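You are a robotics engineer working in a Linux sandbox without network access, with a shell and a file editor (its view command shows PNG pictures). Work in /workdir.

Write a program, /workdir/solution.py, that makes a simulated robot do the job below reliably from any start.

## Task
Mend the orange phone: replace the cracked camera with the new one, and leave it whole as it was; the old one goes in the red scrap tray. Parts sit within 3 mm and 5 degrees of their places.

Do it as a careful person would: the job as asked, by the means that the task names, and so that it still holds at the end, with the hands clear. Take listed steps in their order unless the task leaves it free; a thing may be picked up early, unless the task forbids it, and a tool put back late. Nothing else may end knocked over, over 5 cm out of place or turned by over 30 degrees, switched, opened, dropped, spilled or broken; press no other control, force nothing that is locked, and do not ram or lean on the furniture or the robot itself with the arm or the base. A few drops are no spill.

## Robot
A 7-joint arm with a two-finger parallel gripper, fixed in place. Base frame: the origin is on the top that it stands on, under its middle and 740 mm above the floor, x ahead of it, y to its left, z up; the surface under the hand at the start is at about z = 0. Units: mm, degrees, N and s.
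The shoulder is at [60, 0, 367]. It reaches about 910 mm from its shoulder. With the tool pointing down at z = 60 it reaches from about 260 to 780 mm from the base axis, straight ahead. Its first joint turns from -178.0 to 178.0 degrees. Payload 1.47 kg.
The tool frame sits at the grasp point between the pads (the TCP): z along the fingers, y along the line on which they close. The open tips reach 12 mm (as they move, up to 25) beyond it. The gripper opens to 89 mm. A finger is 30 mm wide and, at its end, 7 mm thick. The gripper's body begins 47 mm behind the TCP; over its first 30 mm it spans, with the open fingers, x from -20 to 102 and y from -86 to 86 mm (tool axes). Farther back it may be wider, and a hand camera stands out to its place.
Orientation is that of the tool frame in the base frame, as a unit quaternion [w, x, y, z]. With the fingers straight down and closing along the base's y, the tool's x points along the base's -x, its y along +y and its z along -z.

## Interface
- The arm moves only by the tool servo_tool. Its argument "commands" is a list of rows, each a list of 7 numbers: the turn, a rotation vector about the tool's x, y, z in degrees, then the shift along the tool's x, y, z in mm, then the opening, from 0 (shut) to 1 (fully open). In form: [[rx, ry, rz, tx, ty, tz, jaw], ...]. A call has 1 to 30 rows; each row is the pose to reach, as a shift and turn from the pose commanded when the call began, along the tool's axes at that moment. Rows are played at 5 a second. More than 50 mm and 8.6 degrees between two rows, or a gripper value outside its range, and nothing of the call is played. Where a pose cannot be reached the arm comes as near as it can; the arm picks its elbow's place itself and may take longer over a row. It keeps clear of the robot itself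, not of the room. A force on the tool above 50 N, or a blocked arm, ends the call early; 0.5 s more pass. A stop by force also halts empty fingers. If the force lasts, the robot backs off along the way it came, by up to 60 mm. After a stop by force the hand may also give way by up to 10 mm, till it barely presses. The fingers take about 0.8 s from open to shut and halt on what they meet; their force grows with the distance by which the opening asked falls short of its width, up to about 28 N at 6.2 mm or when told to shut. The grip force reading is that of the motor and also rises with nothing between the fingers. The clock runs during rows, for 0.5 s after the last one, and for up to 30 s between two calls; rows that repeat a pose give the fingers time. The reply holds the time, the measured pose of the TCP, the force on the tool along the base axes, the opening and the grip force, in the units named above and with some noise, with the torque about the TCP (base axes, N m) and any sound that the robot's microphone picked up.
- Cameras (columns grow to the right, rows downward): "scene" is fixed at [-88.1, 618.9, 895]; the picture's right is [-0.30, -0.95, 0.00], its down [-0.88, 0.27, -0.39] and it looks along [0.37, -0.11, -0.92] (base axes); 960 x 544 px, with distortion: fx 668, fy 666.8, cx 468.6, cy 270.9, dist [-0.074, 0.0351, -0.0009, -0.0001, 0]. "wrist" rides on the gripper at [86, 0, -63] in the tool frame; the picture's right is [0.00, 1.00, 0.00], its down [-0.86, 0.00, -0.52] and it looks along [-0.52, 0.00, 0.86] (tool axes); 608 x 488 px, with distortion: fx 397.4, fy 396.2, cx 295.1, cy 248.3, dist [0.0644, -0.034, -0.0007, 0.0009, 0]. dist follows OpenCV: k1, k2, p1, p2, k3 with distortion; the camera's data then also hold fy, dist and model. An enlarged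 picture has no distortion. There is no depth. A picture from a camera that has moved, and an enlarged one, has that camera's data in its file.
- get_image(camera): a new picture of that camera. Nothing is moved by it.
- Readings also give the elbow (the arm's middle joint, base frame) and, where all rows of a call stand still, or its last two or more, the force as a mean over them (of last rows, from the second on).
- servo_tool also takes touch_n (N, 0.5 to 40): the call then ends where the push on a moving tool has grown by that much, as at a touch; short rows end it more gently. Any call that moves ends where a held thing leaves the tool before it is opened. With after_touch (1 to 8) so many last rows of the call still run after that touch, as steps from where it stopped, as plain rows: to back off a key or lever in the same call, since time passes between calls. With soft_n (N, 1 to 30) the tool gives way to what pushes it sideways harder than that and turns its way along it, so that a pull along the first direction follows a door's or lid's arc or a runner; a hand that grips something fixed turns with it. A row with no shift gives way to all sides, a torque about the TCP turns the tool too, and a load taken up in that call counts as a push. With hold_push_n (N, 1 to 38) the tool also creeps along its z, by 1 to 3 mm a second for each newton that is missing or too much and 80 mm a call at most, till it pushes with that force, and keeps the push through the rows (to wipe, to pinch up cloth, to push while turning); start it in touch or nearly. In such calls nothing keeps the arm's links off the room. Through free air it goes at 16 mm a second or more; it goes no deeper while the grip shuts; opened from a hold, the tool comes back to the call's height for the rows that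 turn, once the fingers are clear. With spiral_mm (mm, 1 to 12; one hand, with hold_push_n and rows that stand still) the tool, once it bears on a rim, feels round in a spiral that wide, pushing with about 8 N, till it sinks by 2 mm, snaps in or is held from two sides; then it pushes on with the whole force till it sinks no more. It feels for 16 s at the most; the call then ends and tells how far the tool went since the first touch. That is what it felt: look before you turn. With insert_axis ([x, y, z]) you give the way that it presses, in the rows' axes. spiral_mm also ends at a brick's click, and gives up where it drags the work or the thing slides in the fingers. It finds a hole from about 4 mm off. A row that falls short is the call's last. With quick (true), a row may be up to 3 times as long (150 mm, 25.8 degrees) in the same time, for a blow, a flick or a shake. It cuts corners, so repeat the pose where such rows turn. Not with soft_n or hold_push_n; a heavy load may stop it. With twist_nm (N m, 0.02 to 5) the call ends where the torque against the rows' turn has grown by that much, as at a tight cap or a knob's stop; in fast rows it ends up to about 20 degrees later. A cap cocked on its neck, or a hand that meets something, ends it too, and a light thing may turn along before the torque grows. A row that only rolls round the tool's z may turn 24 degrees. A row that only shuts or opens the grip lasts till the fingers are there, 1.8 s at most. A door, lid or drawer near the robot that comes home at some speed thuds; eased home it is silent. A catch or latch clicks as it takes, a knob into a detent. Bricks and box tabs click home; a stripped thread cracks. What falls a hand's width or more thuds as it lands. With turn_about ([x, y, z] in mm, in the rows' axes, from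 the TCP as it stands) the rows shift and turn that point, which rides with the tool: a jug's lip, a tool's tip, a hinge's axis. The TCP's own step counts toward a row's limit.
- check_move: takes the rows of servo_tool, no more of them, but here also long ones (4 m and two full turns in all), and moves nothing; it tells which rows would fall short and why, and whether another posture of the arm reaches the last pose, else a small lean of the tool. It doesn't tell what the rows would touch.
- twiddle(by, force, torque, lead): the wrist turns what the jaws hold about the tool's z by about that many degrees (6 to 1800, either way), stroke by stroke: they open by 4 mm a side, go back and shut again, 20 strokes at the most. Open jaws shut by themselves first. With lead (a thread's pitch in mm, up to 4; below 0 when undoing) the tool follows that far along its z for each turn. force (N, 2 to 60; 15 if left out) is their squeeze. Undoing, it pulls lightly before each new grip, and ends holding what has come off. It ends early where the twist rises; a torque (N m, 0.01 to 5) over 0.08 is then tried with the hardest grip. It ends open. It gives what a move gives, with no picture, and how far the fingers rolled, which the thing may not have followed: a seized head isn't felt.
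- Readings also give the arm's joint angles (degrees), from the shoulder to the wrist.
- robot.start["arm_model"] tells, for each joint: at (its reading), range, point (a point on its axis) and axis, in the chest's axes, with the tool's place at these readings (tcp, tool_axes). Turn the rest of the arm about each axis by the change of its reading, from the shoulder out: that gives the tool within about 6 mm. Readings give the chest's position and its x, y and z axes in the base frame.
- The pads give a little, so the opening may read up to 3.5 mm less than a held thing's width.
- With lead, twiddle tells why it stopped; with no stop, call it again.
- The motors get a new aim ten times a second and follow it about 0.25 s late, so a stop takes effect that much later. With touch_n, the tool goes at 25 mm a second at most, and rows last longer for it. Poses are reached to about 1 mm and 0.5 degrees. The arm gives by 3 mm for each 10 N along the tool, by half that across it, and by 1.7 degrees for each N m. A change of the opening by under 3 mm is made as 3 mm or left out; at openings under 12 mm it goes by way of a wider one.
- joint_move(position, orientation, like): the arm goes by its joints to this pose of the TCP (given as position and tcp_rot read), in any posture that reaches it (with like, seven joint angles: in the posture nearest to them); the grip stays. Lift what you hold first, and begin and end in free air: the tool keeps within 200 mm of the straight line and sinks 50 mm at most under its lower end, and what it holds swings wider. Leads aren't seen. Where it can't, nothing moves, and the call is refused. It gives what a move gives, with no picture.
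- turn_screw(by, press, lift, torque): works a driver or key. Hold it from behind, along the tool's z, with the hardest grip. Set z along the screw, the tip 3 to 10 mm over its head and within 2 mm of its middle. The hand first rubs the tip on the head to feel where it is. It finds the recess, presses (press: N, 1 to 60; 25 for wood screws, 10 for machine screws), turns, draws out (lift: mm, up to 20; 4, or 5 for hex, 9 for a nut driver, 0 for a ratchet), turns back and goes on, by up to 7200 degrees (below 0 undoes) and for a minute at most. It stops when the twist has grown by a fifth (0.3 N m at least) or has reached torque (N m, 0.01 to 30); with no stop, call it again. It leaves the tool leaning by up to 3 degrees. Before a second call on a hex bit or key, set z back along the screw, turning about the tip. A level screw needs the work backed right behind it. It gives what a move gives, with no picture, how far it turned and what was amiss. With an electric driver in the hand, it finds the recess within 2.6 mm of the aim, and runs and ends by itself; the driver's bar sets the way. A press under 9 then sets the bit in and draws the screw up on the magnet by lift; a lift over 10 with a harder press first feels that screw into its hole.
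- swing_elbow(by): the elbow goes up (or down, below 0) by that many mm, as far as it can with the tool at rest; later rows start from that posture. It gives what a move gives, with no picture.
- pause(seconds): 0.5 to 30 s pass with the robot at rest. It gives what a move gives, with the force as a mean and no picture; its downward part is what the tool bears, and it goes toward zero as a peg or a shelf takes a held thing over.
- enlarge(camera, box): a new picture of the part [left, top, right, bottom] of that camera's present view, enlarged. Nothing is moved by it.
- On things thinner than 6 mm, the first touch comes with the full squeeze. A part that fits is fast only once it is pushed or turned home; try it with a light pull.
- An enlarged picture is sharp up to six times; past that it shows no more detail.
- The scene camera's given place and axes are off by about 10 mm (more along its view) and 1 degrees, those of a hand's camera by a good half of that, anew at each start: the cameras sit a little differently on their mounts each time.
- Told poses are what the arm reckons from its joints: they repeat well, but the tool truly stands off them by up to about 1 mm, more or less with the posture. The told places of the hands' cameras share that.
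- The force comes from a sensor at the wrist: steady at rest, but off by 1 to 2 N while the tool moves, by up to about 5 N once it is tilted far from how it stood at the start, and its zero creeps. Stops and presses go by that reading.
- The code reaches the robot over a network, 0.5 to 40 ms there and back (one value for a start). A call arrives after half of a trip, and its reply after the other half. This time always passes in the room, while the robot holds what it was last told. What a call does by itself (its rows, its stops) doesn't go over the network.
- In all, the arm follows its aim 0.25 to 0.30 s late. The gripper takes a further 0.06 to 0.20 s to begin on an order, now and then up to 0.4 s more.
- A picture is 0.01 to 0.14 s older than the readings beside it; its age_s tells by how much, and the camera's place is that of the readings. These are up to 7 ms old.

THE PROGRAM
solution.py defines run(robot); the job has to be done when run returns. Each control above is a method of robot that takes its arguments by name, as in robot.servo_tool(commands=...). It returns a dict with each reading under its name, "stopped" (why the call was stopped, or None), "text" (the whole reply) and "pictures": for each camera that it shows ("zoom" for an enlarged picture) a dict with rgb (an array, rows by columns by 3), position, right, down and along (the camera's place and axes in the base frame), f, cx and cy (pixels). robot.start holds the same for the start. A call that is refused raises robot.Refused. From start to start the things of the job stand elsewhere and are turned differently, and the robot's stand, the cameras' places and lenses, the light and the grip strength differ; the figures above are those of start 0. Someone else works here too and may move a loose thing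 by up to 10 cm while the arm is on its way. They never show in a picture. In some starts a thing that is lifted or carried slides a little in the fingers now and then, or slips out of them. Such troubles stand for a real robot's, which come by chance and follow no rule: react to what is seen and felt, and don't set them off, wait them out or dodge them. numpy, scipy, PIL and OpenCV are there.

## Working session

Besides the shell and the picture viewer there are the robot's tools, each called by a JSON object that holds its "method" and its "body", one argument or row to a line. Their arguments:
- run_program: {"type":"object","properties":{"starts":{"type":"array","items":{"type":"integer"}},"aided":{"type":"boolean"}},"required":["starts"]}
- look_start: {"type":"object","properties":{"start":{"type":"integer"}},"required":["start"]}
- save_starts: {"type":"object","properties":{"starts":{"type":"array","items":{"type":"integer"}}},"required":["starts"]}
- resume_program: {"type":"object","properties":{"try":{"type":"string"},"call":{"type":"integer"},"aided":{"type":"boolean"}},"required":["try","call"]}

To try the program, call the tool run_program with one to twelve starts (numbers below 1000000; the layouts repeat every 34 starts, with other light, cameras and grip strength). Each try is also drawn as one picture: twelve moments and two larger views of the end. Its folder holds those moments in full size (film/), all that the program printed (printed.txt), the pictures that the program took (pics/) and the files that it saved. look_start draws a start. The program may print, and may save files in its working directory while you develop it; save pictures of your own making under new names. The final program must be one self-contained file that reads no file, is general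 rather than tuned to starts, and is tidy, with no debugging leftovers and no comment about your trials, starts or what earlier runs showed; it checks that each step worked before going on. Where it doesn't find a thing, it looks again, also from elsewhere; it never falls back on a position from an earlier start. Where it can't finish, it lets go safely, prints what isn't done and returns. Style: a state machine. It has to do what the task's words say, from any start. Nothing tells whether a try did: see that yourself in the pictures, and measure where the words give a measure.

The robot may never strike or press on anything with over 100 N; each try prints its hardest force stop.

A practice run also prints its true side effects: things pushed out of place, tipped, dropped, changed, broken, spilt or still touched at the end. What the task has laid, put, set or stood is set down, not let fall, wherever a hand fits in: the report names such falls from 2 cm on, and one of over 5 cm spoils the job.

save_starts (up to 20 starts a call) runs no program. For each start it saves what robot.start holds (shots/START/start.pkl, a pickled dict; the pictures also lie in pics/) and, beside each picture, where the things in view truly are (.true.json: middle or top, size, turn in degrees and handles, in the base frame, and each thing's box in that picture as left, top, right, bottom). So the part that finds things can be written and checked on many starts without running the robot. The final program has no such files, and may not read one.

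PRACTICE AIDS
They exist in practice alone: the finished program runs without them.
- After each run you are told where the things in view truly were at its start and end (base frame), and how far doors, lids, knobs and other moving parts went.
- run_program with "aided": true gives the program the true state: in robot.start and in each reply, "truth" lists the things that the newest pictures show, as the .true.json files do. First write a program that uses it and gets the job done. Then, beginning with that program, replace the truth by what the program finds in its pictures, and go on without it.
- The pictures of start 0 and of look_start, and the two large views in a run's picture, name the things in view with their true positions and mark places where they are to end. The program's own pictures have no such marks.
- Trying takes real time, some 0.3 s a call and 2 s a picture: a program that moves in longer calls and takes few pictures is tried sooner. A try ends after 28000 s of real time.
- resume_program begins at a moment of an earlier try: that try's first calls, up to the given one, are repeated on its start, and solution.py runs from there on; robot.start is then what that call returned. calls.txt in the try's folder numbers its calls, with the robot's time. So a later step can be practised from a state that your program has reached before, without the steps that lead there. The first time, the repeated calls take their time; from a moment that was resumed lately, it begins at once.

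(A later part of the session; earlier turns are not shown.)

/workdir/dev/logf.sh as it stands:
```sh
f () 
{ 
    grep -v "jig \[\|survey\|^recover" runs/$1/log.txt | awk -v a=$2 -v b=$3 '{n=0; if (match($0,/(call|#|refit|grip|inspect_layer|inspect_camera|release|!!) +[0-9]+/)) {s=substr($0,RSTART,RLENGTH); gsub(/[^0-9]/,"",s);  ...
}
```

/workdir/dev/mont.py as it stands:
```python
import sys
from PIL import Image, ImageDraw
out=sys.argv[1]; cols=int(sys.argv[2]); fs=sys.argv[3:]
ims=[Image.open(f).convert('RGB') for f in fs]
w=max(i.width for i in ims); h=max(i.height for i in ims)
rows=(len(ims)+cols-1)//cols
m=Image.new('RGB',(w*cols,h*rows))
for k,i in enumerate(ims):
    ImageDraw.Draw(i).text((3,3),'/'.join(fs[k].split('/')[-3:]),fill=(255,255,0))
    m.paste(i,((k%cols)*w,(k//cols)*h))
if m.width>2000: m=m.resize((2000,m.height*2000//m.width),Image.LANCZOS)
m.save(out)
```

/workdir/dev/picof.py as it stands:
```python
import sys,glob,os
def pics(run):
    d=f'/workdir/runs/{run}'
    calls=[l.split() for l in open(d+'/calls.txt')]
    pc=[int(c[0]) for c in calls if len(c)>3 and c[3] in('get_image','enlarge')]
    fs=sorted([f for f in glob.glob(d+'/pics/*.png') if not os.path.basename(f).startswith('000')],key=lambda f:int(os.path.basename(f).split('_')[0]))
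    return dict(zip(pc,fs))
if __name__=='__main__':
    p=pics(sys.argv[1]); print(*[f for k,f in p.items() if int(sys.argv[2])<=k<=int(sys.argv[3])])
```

{"method": "run_program", "body": {
  "starts": [86,104,105,106,107,108,109,110,111,112,113,114],
  "aided": true
}}

```text
start 86: the program ran to its end; ended at 630 s after 507 calls; force stops 0; side effects: none; picture: runs/067_start86/film.png
truly, at the start (base frame, mm): opened chassis middle [220.0, 520.0, 23.0], turned -90.0 degrees; rear shell middle [220.0, 520.0, 30.0], turned -90.0 degrees; new camera middle [100.0, 463.0, 2.0], turned 91.0 degrees; bumper case middle [220.0, 520.0, 31.0], turned -90.0 degrees; red scrap tray top [290.0, 642.0, 4.0], turned -127.0 degrees
truly, at the end (base frame, mm): opened chassis middle [220.0, 520.0, 23.0], turned -90.0 degrees; rear shell middle [220.0, 520.0, 30.0], turned -89.0 degrees; bumper case middle [220.0, 520.0, 31.0], turned -89.0 degrees; cracked camera middle [295.0, 635.0, 6.0], turned -90.0 degrees; red scrap tray top [290.0, 642.0, 4.0], turned -127.0 degrees; scrap tray middle [290.0, 642.0, 8.0], turned -127.0 degrees; repair leaflet middle [495.0, 474.0, 133.0], turned -92.0 degrees
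calls 507 t 630.2 real 536

start 104: the program ran to its end; ended at 637 s after 514 calls; force stops 0; side effects: none; picture: runs/067_start104/film.png
truly, at the start (base frame, mm): rear shell middle [488.0, 106.0, 30.0], turned -135.0 degrees; new camera middle [438.0, 228.0, 2.0], turned -2.0 degrees; bumper case middle [488.0, 106.0, 31.0], turned -135.0 degrees; red scrap tray top [629.0, 170.0, 4.0], turned -135.0 degrees; repair leaflet middle [719.0, -24.0, 133.0], turned -135.0 degrees; scrap tray middle [629.0, 170.0, 8.0], turned -135.0 degrees; round cell middle [224.0, -182.0, 35.0], turned -85.0 degrees; round cell middle [187.0, -145.0, 35.0], turned -135.0 degrees
truly, at the end (base frame, mm): opened chassis middle [488.0, 106.0, 23.0], turned -135.0 degrees; rear shell middle [488.0, 106.0, 30.0], turned -135.0 degrees; bumper case middle [488.0, 106.0, 31.0], turned -135.0 degrees; cracked camera middle [622.0, 173.0, 6.0], turned -135.0 degrees; red scrap tray top [630.0, 170.0, 4.0], turned -135.0 degrees; scrap tray middle [630.0, 170.0, 8.0], turned -135.0 degrees; repair leaflet middle [719.0, -24.0, 133.0], turned -135.0 degrees
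274 pick_up the lens bracket is not where it was
calls 514 t 636.9 real 532

start 105: the program ran to its end; ended at 660 s after 536 calls; force stops 0; side effects: none; picture: runs/067_start105/film.png
truly, at the start (base frame, mm): rear shell middle [488.0, 106.0, 30.0], turned -135.0 degrees; new camera middle [436.0, 2.0, 4.0], turned -103.0 degrees; bumper case middle [488.0, 106.0, 31.0], turned -135.0 degrees; red scrap tray top [594.0, 18.0, 4.0], turned -123.0 degrees; scrap tray middle [594.0, 18.0, 8.0], turned -123.0 degrees; repair leaflet middle [685.0, -119.0, 133.0], turned -135.0 degrees; round cell middle [224.0, -182.0, 35.0], turned -85.0 degrees; round cell middle [187.0, -145.0, 35.0], turned -135.0 degrees
truly, at the end (base frame, mm): rear shell middle [488.0, 106.0, 30.0], turned -135.0 degrees; bumper case middle [488.0, 106.0, 31.0], turned -135.0 degrees; cracked camera middle [587.0, 21.0, 6.0], turned -135.0 degrees; red scrap tray top [594.0, 18.0, 4.0], turned -123.0 degrees; scrap tray middle [594.0, 18.0, 8.0], turned -123.0 degrees; repair leaflet middle [685.0, -119.0, 133.0], turned -135.0 degrees
222 pick_up the new camera is not where it was
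calls 536 t 660.5 real 571

start 106: the program ran to its end; ended at 630 s after 494 calls; force stops 0; side effects: none; picture: runs/067_start106/film.png
truly, at the start (base frame, mm): opened chassis middle [520.0, -220.0, 23.0], turned -180.0 degrees; rear shell middle [520.0, -220.0, 30.0], turned -180.0 degrees; new camera middle [542.0, -55.0, 2.0], turned -163.0 degrees; bumper case middle [520.0, -220.0, 31.0], turned -180.0 degrees; red scrap tray top [638.0, -73.0, 4.0], turned -86.0 degrees; contact plate middle [120.0, -317.0, 19.0], turned -178.0 degrees; round cell middle [130.0, -237.0, 35.0], turned -130.0 degrees; round cell middle [88.0, -237.0, 35.0], turned -30.0 degrees; round cell middle [130.0, -185.0, 35.0], turned 180.0 degrees; round cell middle [46.0, -237.0, 35.0], turned 70.0 degrees; round cell middle [88.0, -185.0, 35.0], turned -80.0 degrees; charger board middle [5.0, -317.0, 19.0], turned 178.0 degrees; round cell middle [4.0, -237.0, 35.0], turned 170.0 degrees; round cell middle [46.0, -185.0, 35.0], turned 20.0 degrees; power bank leaflet middle [-95.0, -519.0, 133.0], turned 180.0 degrees; round cell middle [4.0, -185.0, 35.0], turned 120.0 degrees
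truly, at the end (base frame, mm): opened chassis middle [520.0, -220.0, 23.0], turned 180.0 degrees; rear shell middle [520.0, -220.0, 30.0], turned 180.0 degrees; bumper case middle [520.0, -220.0, 31.0], turned 180.0 degrees; cracked camera middle [630.0, -74.0, 6.0], turned 180.0 degrees; red scrap tray top [638.0, -73.0, 4.0], turned -86.0 degrees; scrap tray middle [638.0, -73.0, 8.0], turned -86.0 degrees; repair leaflet middle [579.0, -487.0, 133.0], turned -180.0 degrees
calls 494 t 629.6 real 548

start 107: the program ran to its end; ended at 653 s after 508 calls; force stops 0; side effects: none; picture: runs/067_start107/film.png
truly, at the start (base frame, mm): opened chassis middle [559.0, 177.0, 23.0], turned -135.0 degrees; rear shell middle [559.0, 177.0, 30.0], turned -135.0 degrees; new camera middle [632.0, 242.0, 2.0], turned -48.0 degrees; bumper case middle [559.0, 177.0, 31.0], turned -135.0 degrees; red scrap tray top [463.0, 298.0, 4.0], turned -66.0 degrees; scrap tray middle [463.0, 298.0, 8.0], turned -66.0 degrees; round cell middle [258.0, -74.0, 35.0], turned -135.0 degrees; round cell middle [295.0, -111.0, 35.0], turned -85.0 degrees; round cell middle [228.0, -104.0, 35.0], turned -35.0 degrees; round cell middle [265.0, -141.0, 35.0], turned 15.0 degrees; round cell middle [199.0, -134.0, 35.0], turned 65.0 degrees; contact plate middle [344.0, -175.0, 19.0], turned -133.0 degrees; round cell middle [235.0, -170.0, 35.0], turned 115.0 degrees
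truly, at the end (base frame, mm): opened chassis middle [559.0, 177.0, 23.0], turned -135.0 degrees; rear shell middle [559.0, 177.0, 30.0], turned -135.0 degrees; bumper case middle [559.0, 177.0, 31.0], turned -135.0 degrees; cracked camera middle [453.0, 294.0, 6.0], turned -135.0 degrees; red scrap tray top [463.0, 298.0, 4.0], turned -66.0 degrees; scrap tray middle [463.0, 298.0, 8.0], turned -66.0 degrees
calls 508 t 653.3 real 569

start 108: the program ran to its end; ended at 636 s after 492 calls; force stops 0; side effects: none; picture: runs/067_start108/film.png
truly, at the start (base frame, mm): opened chassis middle [520.0, -220.0, 23.0], turned -180.0 degrees; rear shell middle [520.0, -220.0, 30.0], turned -180.0 degrees; new camera middle [631.0, -77.0, 2.0], turned -33.0 degrees; bumper case middle [520.0, -220.0, 31.0], turned -180.0 degrees; red scrap tray top [666.0, -249.0, 4.0], turned 163.0 degrees
truly, at the end (base frame, mm): rear shell middle [520.0, -220.0, 30.0], turned 180.0 degrees; bumper case middle [520.0, -220.0, 31.0], turned 180.0 degrees; cracked camera middle [661.0, -257.0, 6.0], turned -180.0 degrees; red scrap tray top [666.0, -249.0, 4.0], turned 163.0 degrees; scrap tray middle [666.0, -249.0, 8.0], turned 163.0 degrees; repair leaflet middle [522.0, -484.0, 133.0], turned -179.0 degrees
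calls 492 t 635.9 real 551

start 109: the program ran to its end; ended at 702 s after 558 calls; force stops 0; side effects: none; picture: runs/067_start109/film.png
truly, at the start (base frame, mm): rear shell middle [283.0, -594.0, 30.0], turned 135.0 degrees; new camera middle [181.0, -719.0, 2.0], turned -11.0 degrees; bumper case middle [283.0, -594.0, 31.0], turned 135.0 degrees; red scrap tray top [392.0, -509.0, 4.0], turned -54.0 degrees; scrap tray middle [392.0, -509.0, 8.0], turned -54.0 degrees
truly, at the end (base frame, mm): opened chassis middle [283.0, -594.0, 23.0], turned 135.0 degrees; rear shell middle [283.0, -594.0, 30.0], turned 135.0 degrees; bumper case middle [283.0, -594.0, 31.0], turned 135.0 degrees; cracked camera middle [384.0, -515.0, 6.0], turned 135.0 degrees; red scrap tray top [392.0, -509.0, 4.0], turned -54.0 degrees; scrap tray middle [392.0, -509.0, 8.0], turned -54.0 degrees; repair leaflet middle [78.0, -796.0, 133.0], turned 136.0 degrees
calls 558 t 702.0 real 599

start 110: the program ran to its end; ended at 630 s after 507 calls; force stops 0; side effects: none; picture: runs/067_start110/film.png
truly, at the start (base frame, mm): opened chassis middle [559.0, 177.0, 23.0], turned -135.0 degrees; rear shell middle [559.0, 177.0, 30.0], turned -135.0 degrees; new camera middle [513.0, 311.0, 2.0], turned -56.0 degrees; bumper case middle [559.0, 177.0, 31.0], turned -135.0 degrees; red scrap tray top [465.0, 114.0, 6.0], turned 144.0 degrees
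truly, at the end (base frame, mm): rear shell middle [559.0, 177.0, 30.0], turned -135.0 degrees; bumper case middle [559.0, 177.0, 31.0], turned -135.0 degrees; cracked camera middle [468.0, 119.0, 8.0], turned -135.0 degrees; red scrap tray top [465.0, 114.0, 6.0], turned 144.0 degrees; scrap tray middle [465.0, 114.0, 10.0], turned 144.0 degrees; repair leaflet middle [687.0, -36.0, 133.0], turned -129.0 degrees; round cell middle [295.0, -111.0, 35.0], turned -85.0 degrees; round cell middle [258.0, -74.0, 35.0], turned -135.0 degrees; contact plate middle [344.0, -175.0, 19.0], turned -133.0 degrees; round cell middle [265.0, -141.0, 35.0], turned 15.0 degrees; round cell middle [228.0, -104.0, 35.0], turned -35.0 degrees; round cell middle [235.0, -170.0, 35.0], turned 115.0 degrees; round cell middle [199.0, -134.0, 35.0], turned 65.0 degrees
calls 507 t 630.4 real 534

start 111: the program ran to its end; ended at 872 s after 685 calls; force stops 0; side effects: none; picture: runs/067_start111/film.png
truly, at the start (base frame, mm): opened chassis middle [594.0, 212.0, 23.0], turned -135.0 degrees; rear shell middle [594.0, 212.0, 30.0], turned -135.0 degrees; new camera middle [541.0, 386.0, 2.0], turned -170.0 degrees; bumper case middle [594.0, 212.0, 31.0], turned -135.0 degrees; red scrap tray top [479.0, 163.0, 6.0], turned 178.0 degrees; round cell middle [330.0, -76.0, 35.0], turned -85.0 degrees; scrap tray middle [479.0, 163.0, 10.0], turned 178.0 degrees; contact plate middle [380.0, -139.0, 19.0], turned -133.0 degrees; round cell middle [293.0, -39.0, 35.0], turned -135.0 degrees; repair leaflet middle [795.0, 81.0, 133.0], turned -127.0 degrees
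truly, at the end (base frame, mm): rear shell middle [594.0, 212.0, 30.0], turned -135.0 degrees; bumper case middle [594.0, 212.0, 31.0], turned -135.0 degrees; cracked camera middle [477.0, 158.0, 8.0], turned -135.0 degrees; red scrap tray top [479.0, 163.0, 6.0], turned 178.0 degrees; scrap tray middle [479.0, 163.0, 10.0], turned 178.0 degrees; repair leaflet middle [795.0, 81.0, 133.0], turned -127.0 degrees
287 check_seat the new camera does not sit right
316 pick_up the fingers missed the new camera
600 pick_up the bumper case is not where it was
calls 685 t 872.2 real 770

start 112: the program ran to its end; ended at 619 s after 504 calls; force stops 0; side effects: none; picture: runs/067_start112/film.png
truly, at the start (base frame, mm): rear shell middle [559.0, 177.0, 30.0], turned -135.0 degrees; new camera middle [456.0, 242.0, 2.0], turned -83.0 degrees; bumper case middle [559.0, 177.0, 31.0], turned -135.0 degrees; red scrap tray top [666.0, 211.0, 4.0], turned -135.0 degrees; scrap tray middle [666.0, 211.0, 8.0], turned -135.0 degrees; round cell middle [258.0, -74.0, 35.0], turned -135.0 degrees; repair leaflet middle [804.0, -3.0, 133.0], turned -135.0 degrees
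truly, at the end (base frame, mm): opened chassis middle [559.0, 177.0, 23.0], turned -135.0 degrees; rear shell middle [559.0, 177.0, 30.0], turned -135.0 degrees; bumper case middle [559.0, 177.0, 31.0], turned -135.0 degrees; cracked camera middle [660.0, 214.0, 6.0], turned -135.0 degrees; red scrap tray top [666.0, 211.0, 4.0], turned -135.0 degrees; scrap tray middle [666.0, 211.0, 8.0], turned -135.0 degrees; repair leaflet middle [804.0, -3.0, 133.0], turned -135.0 degrees
calls 504 t 618.6 real 526

start 113: the program ran to its end; ended at 639 s after 507 calls; force stops 0; side effects: none; picture: runs/067_start113/film.png
truly, at the start (base frame, mm): opened chassis middle [417.0, 106.0, 23.0], turned -135.0 degrees; rear shell middle [417.0, 106.0, 30.0], turned -135.0 degrees; new camera middle [566.0, 45.0, 2.0], turned -32.0 degrees; bumper case middle [417.0, 106.0, 31.0], turned -135.0 degrees; red scrap tray top [544.0, 213.0, 4.0], turned -126.0 degrees; repair leaflet middle [628.0, -83.0, 133.0], turned -135.0 degrees; scrap tray middle [544.0, 213.0, 8.0], turned -126.0 degrees
truly, at the end (base frame, mm): rear shell middle [417.0, 106.0, 30.0], turned -135.0 degrees; bumper case middle [417.0, 106.0, 31.0], turned -135.0 degrees; cracked camera middle [539.0, 217.0, 6.0], turned -135.0 degrees; red scrap tray top [544.0, 213.0, 4.0], turned -126.0 degrees; scrap tray middle [544.0, 213.0, 8.0], turned -126.0 degrees; repair leaflet middle [628.0, -83.0, 133.0], turned -135.0 degrees
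calls 507 t 638.7 real 552

start 114: the program ran to its end; ended at 398 s after 338 calls; force stops 0; side effects: none; picture: runs/067_start114/film.png
truly, at the start (base frame, mm): opened chassis middle [594.0, 212.0, 23.0], turned -135.0 degrees; rear shell middle [594.0, 212.0, 30.0], turned -135.0 degrees; new camera middle [659.0, 271.0, 2.0], turned -11.0 degrees; bumper case middle [594.0, 212.0, 31.0], turned -135.0 degrees; red scrap tray top [702.0, 405.0, 4.0], turned -104.0 degrees; contact plate middle [380.0, -139.0, 19.0], turned -133.0 degrees; repair leaflet middle [731.0, -38.0, 133.0], turned -140.0 degrees; power bank leaflet middle [370.0, -434.0, 133.0], turned -135.0 degrees
truly, at the end (base frame, mm): opened chassis middle [594.0, 212.0, 23.0], turned -135.0 degrees; customer board middle [620.0, 186.0, 26.0], turned -135.0 degrees; lower board middle [560.0, 246.0, 26.0], turned -135.0 degrees; fitted battery middle [587.0, 220.0, 28.0], turned -135.0 degrees; speaker box middle [560.0, 246.0, 29.0], turned -135.0 degrees; rear shell middle [435.0, 67.0, 7.0], turned -135.0 degrees; new camera middle [659.0, 271.0, 2.0], turned -11.0 degrees; second camera middle [628.0, 177.0, 29.0], turned -135.0 degrees; third camera middle [618.0, 167.0, 29.0], turned -135.0 degrees; chip can middle [620.0, 202.0, 29.0], turned -135.0 degrees; sim reader middle [604.0, 185.0, 29.0], turned -135.0 degrees; cracked camera middle [656.0, 286.0, 2.0], turned -17.0 degrees; red scrap tray top [702.0, 405.0, 4.0], turned -104.0 degrees; scrap tray middle [702.0, 405.0, 8.0], turned -104.0 degrees; repair leaflet middle [731.0, -38.0, 133.0], turned -140.0 degrees
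182 scrap a move was cut short (stopped in row 12: the held thing left the tool; the commanded pose is now the measured one)
225 fetch the cracked camera does not show
262 fetch the cracked camera does not show
299 fetch the cracked camera does not show
338 fetch the cracked camera does not show
debug stop
calls 338 t 398.4 real 344
```

```bash
cd /workdir; . dev/logf.sh; f 067_start114 170 270; echo; f 067_start111 255 345
```

```text
 refit 172 [48.8 14.7 30.7 0. 0. -0.1] share 1.00 moved [ 0.8 -0.3 -0. 0. 0. -0.1] truth [49.6 14.8 29.2] top 31.0 yaw 0.0 tilt 0
 # 176 {'touch_n': 3} [48.5 20.9 53.3] F [ 0.3 0.2 -0.4] w 17.2 stopped in row 3: touch
 grip 178 tool [49.5 20.2 53.2] head 90 w 12.8 hold [-5.4 -0.7 22.5]
 refit 180 [47.8 14.5 30.7 0. 0. 0.1] share 0.73 moved [-1. -0.2 -0. 0. -0. 0.2] truth [49.6 14.8 29.2] top 31.0 yaw 0.0 tilt 0
 # 181 {} [48.8 20.5 68.1] F [ 0. 0.1 -0.6] w 12.8 pop 
scrap cracked camera call 181 t 238.9
 # 182 {} [-44.2 171.2 71.7] F [ 0.2 0. -0.8] w 0.0 stopped in row 12: the held thing left the tool
!! 182 a move was cut short (stopped in row 12: the held thing left the tool; the commanded pose is now the measured one)
 release 185 [-45.5 166. 4.4 0. 0. -10.9]
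fetch cracked camera call 194 t 259.8
 inspect_camera 197 [-45.5 166. 4.4] -> None up truth [-8.1 96.2 2.1] top 5.0 yaw 118.1 tilt 180
 inspect_camera 211 [-9.6 96.4 4. ] -> None up truth [-8. 96.1 2. ] top 5.0 yaw 118.0 tilt 180
 inspect_camera 225 [-9. 95.7 4. ] -> None up truth [-8. 96.3 2.1] top 5.0 yaw 118.0 tilt 180
!! 225 the cracked camera does not show
fetch cracked camera call 234 t 299.2
 inspect_camera 248 [-9.2 96.5 4. ] -> None up truth [-7.9 96.1 1.9] top 5.0 yaw 118.1 tilt 180
 inspect_camera 262 [-9.3 95.5 4. ] -> None up truth [-8. 96.1 1.9] top 5.0 yaw 118.1 tilt 180
!! 262 the cracked camera does not show

 # 262 {} [43.2 17.2 70.6] F [-0.3 0.3 0. ] w 17.9 pop 
 release 262 [46.6 12.5 31. 0. 0. 0.4]
press_from_above new camera call 262 t 339.5
 # 265 {'touch_n': 2.5} [48. 15.3 56.9] F [0.1 0. 0.4] w 0.0 stopped in row 9: touch
 # 266 {'hold_push_n': 8, 'soft_n': 2} [48.3 15.6 56.6] F [-2.4 -0.1 7. ] w 0.0 
 # 267 {'hold_push_n': 14, 'soft_n': 2} [48.3 15.9 56.3] F [-2.8 0.1 12.8] w 0.0 
 # 268 {'hold_push_n': 20, 'soft_n': 2} [48.1 16.2 56.1] F [-2.8 0.3 17.9] w 0.0 
 # 269 {'hold_push_n': 26, 'soft_n': 2} [48. 16.2 56. ] F [-2.1 0.1 24. ] w 0.0 
 # 270 {'hold_push_n': 32, 'soft_n': 2} [48.4 16.7 55.6] F [-1.4 0.4 30.5] w 0.0 
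 # 271 {'hold_push_n': 38, 'soft_n': 2} [48.4 16.9 55.5] F [-1.1 0.6 36.3] w 0.0 
check_seat new camera call 282 t 367.7
 refit 287 [46.8 12.9 30.7 0.2 -0. -0.7] share 0.38 moved [-1.2 -2.1 0. 0.2 -0. -0.7] truth [46.1 13.3 30.1] top 33.0 yaw 3.9 tilt 7
!! 287 the new camera does not sit right
fetch new camera call 299 t 388.2
 inspect_camera 305 [46.8 12.9 30.7] -> [45.2 14.1 30.6 0. 0. 3.8] up truth [46.2 13. 30. ] top 33.0 yaw 4.0 tilt 7
pick_up new camera call 305 t 393.0
 refit 309 [45.2 13.7 30.8 0. 0. 8. ] share 0.77 moved [-0.1 -0.5 0.1 0. 0. 4.2] truth [46.2 13. 30. ] top 33.0 yaw 4.0 tilt 7
 # 314 {'touch_n': 3} [51.8 25.4 52.9] F [ 0.8 0.6 -0.4] w 25.2 stopped in row 2: touch
!! 316 the fingers missed the new camera
 release 321 [44.9 12.9 30.8 0. 0. 8. ]
fetch new camera call 330 t 429.1
 inspect_camera 336 [44.9 12.9 30.8] -> [48.6 14.6 32.2 0. 0. 67.1] up truth [49.6 13.9 30.2] top 33.0 yaw -23.0 tilt 0
pick_up new camera call 336 t 433.9
 refit 340 [ 49.2 14.6 32.2 0. -0. -23.1] share 1.00 moved [ 0.5 0.3 -0. 0. 0. -0.2] truth [49.6 13.9 30.2] top 33.0 yaw -23.0 tilt 0
```

```bash
cd /workdir; python3 dev/mont.py /tmp/a.png 3 $(python3 dev/picof.py 067_start114 195 225); python3 dev/picof.py 067_start114 195 225
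```

```text
/workdir/runs/067_start114/pics/230_zoom.png /workdir/runs/067_start114/pics/232_zoom.png /workdir/runs/067_start114/pics/233_zoom.png /workdir/runs/067_start114/pics/234_zoom.png /workdir/runs/067_start114/pics/235_zoom.png /workdir/runs/067_start114/pics/239_wrist.png /workdir/runs/067_start114/pics/242_zoom.png /workdir/runs/067_start114/pics/245_zoom.png /workdir/runs/067_start114/pics/247_zoom.png /workdir/runs/067_start114/pics/248_zoom.png /workdir/runs/067_start114/pics/249_zoom.png /workdir/runs/067_start114/pics/250_zoom.png /workdir/runs/067_start114/pics/253_wrist.png /workdir/runs/067_start114/pics/257_zoom.png /workdir/runs/067_start114/pics/260_zoom.png
```

View /tmp/a.png

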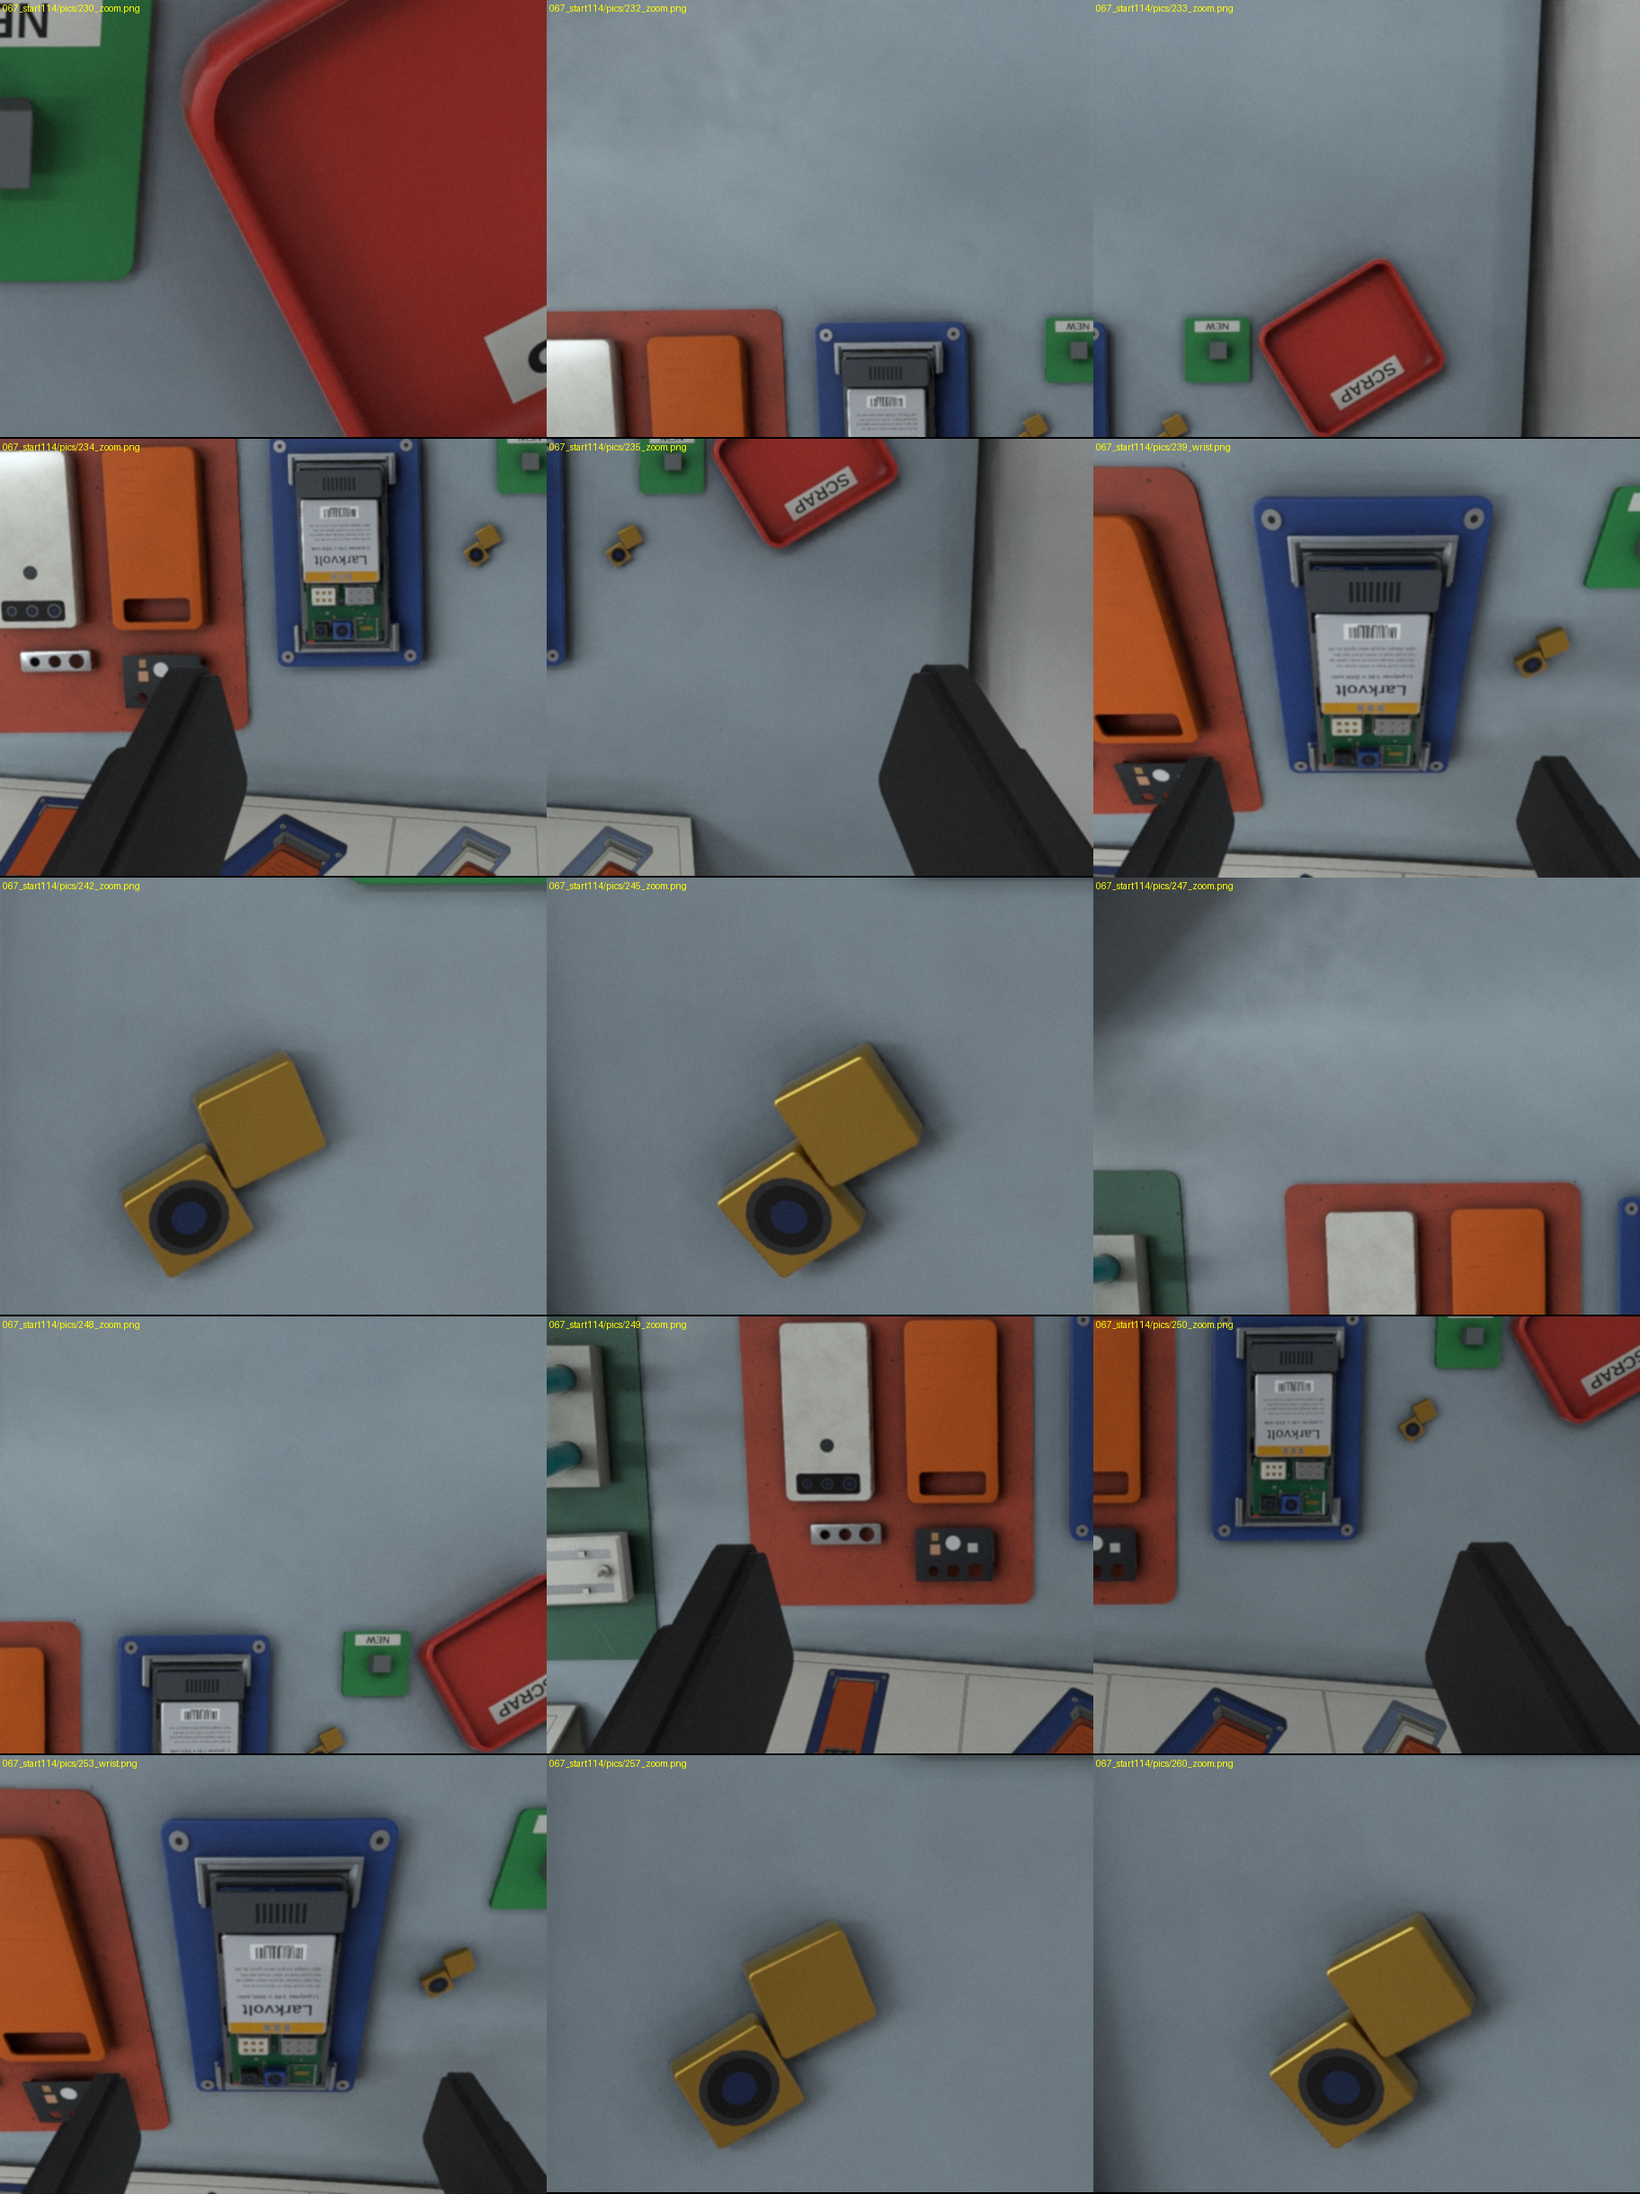

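```bash
cd /workdir; . dev/logf.sh; f 067_start111 160 264; cat dev/replay.py
```

```text
 release 160 [-134.8 -0.2 5.6 0. 0. 0.3]
pull_off cracked camera call 168 t 217.9
 refit 172 [48.8 14.8 30.7 0. -0. -0.1] share 0.98 moved [ 0.8 -0.2 -0. 0. -0. -0.1] truth [49.8 14.1 29.3] top 31.0 yaw -0.0 tilt 0
 # 177 {'touch_n': 3} [48.9 20.7 52.4] F [-0.1 -0.1 0.5] w 17.9 stopped in row 3: touch
 # 179 {} [49.1 20.8 53.3] F [-0.5 0.2 1. ] w 12.7 pop 
 grip 180 tool [49.2 20.8 53.3] head 90 w 12.7 hold [-6. -0.4 21.8]
 refit 182 [49.2 15.1 31.5 0. -0. 0.5] share 0.92 moved [ 0.3 0.4 -0.1 0. -0. 0.6] truth [49.8 14.1 29.3] top 32.0 yaw -0.0 tilt 0
scrap cracked camera call 183 t 235.6
 # 187 {'touch_n': 3} [ -43.6 -114.3 32.1] F [-0.5 -0.3 0.2] w 12.7 stopped in row 6: touch
 release 189 [ -42.7 -120.9 8.5 0. 0. 0.6]
fetch cracked camera call 198 t 259.8
 inspect_camera 204 [ -42.7 -120.9 8.5] -> [ -43.8 -120.4 8.8 0. 0. 0.1] up truth [ -43.5 -121.7 8.1] top 11.0 yaw -0.0 tilt 0
fetch new camera call 211 t 274.2
 inspect_camera 217 [-160.4 85.6 4.4] -> [-160.7 85.4 4.4 0. 0. 54.7] up truth [-159.6 84.6 2.2] top 5.0 yaw -35.0 tilt 0
pick_up new camera call 217 t 279.3
 refit 221 [-160. 85.4 4.3 0. -0. -35.4] share 0.99 moved [ 0.6 0.4 -0.1 0. -0. -0.1] truth [-159.6 84.6 2.2] top 5.0 yaw -35.0 tilt 0
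 # 226 {'touch_n': 3} [-156.3 90.3 25.4] F [-0.3 -0.3 0.3] w 19.5 stopped in row 3: touch
 grip 229 tool [-156.3 90.3 26.5] head 55 w 12.7 hold [-6.1 -0.1 22. ]
seat new camera call 230 t 297.5
 refit 237 [48.1 15.4 45.7 0.5 -0.1 -0.6] share 0.74 moved [ 0.3 0.2 -0.1 0.5 0. -0.8] truth [48.2 14. 44.1] top 46.0 yaw -0.1 tilt 0
 # 245 {'touch_n': 2.5} [47.1 21.7 54.2] F [-0.3 -0.1 0.8] w 12.7 stopped in row 3: touch
 insert 245 home [46.6 21.6 52.5] 90.9 at [47.1 21.7 54.2] 90.7 True
 # 246 {'hold_push_n': 8, 'soft_n': 2} [47.3 22.4 54. ] F [-2.3 -0.2 6.9] w 12.7 
 # 247 {'hold_push_n': 14, 'soft_n': 2} [47.2 22.3 53.9] F [-2.7 -0.7 12.5] w 12.7 
 # 248 {'hold_push_n': 20, 'soft_n': 2} [47.1 22.2 53.9] F [-3. -0.5 18.2] w 12.7 
 # 249 {'hold_push_n': 26, 'soft_n': 2} [47.4 22.4 52.5] F [-3. -0.3 23.4] w 12.7 
 # 250 {'hold_push_n': 32, 'soft_n': 2} [47.3 22.3 52.2] F [-3.6 -0.1 30.2] w 12.7 
 # 251 {'hold_push_n': 38, 'soft_n': 2} [47.2 22.2 52.1] F [-2.9 0.3 36.3] w 12.7 
 # 262 {} [43.2 17.2 70.6] F [-0.3 0.3 0. ] w 17.9 pop 
 release 262 [46.6 12.5 31. 0. 0. 0.4]
press_from_above new camera call 262 t 339.5
import sys, glob, json, pickle, os
exec(''.join(open(f'/workdir/dev/{n}.py').read() for n in ('core','vis','hand','bench','job')))
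from PIL import Image
np.set_printoptions(suppress=True,linewidth=170,precision=2)
def load(path):
    p=json.load(open(path[:-4]+'.json')); p['rgb']=np.array(Image.open(path).convert('RGB')); return p
def six(T): return np.r_[T[:3,3],turn_of(T)]
_s=pickle.load(open('/workdir/shots/0/start.pkl','rb'))
MOUNT=inverse(tool_pose(_s))@camera_pose(_s['pictures']['wrist'])
class Run:
    def __init__(s,d,verbose=False):
        s.d=f'/workdir/runs/{d}'; s.files=sorted(glob.glob(s.d+'/pics/*.png'))
        s.frame=np.eye(4); s.error=np.eye(4); s.gains=np.ones(3)
        f=[x for x in s.files if not os.path.basename(x).startswith('000')]
        p=load(f[0]); phone=spot_phone(View(p,camera_pose(p)),Grid((-900,-900),(900,900),3.0))
        s.frame=flat(*phone[:2,3],0,yaw_of(phone))
        grid=Grid.around((-40,0),170,2.0)
        s.gains=BENCH_COLOUR/bench_colour(*s.view(f[1]).plan(grid,0))
        phone=spot_phone(s.view(f[2]),grid); s.frame=s.frame@flat(*phone[:2,3],0,yaw_of(phone))
        s.calfiles=f[3:9]; s.frame0=s.frame
        s.views=[s.view(x) for x in f[3:9]]
        e,j,share=calibrate(s.views); s.error=e; s.frame=s.frame@j; s.share=share
        if verbose: print(d,'error',six(e),'jig',six(j),'share',round(share,2))
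    def view(s,f,w=OPEN):
        if isinstance(f,int): f=glob.glob(s.d+f'/pics/{f:03d}_*.png')[0]
        p=load(f); told=inverse(s.frame)@camera_pose(p)
        return View(p,told@s.error,told@inverse(MOUNT),w,s.gains)
def draw(view,shape,pose,size=(608,488),r=2):
    im=np.clip(view.rgb,0,255).astype(np.uint8); im=cv2.resize(im,None,fx=2,fy=2)
    pts=apply(pose,shape.edges(apply(inverse(pose),view.pose[:3,3]))); px=view.project(pts)
    for p,s in zip(px,view.sees(pts)): cv2.circle(im,tuple(np.round(p*2+0.5).astype(int).tolist()),r,(0,255,0) if s else (255,0,255),-1)
    return cv2.resize(im,size,interpolation=cv2.INTER_AREA)
def sheet(ims,cols,path='/tmp/m1.png'):
    ims=ims+[ims[0]*0]*(-len(ims)%cols); Image.fromarray(np.vstack([np.hstack(ims[k:k+cols]) for k in range(0,len(ims),cols)])).save(path)
```

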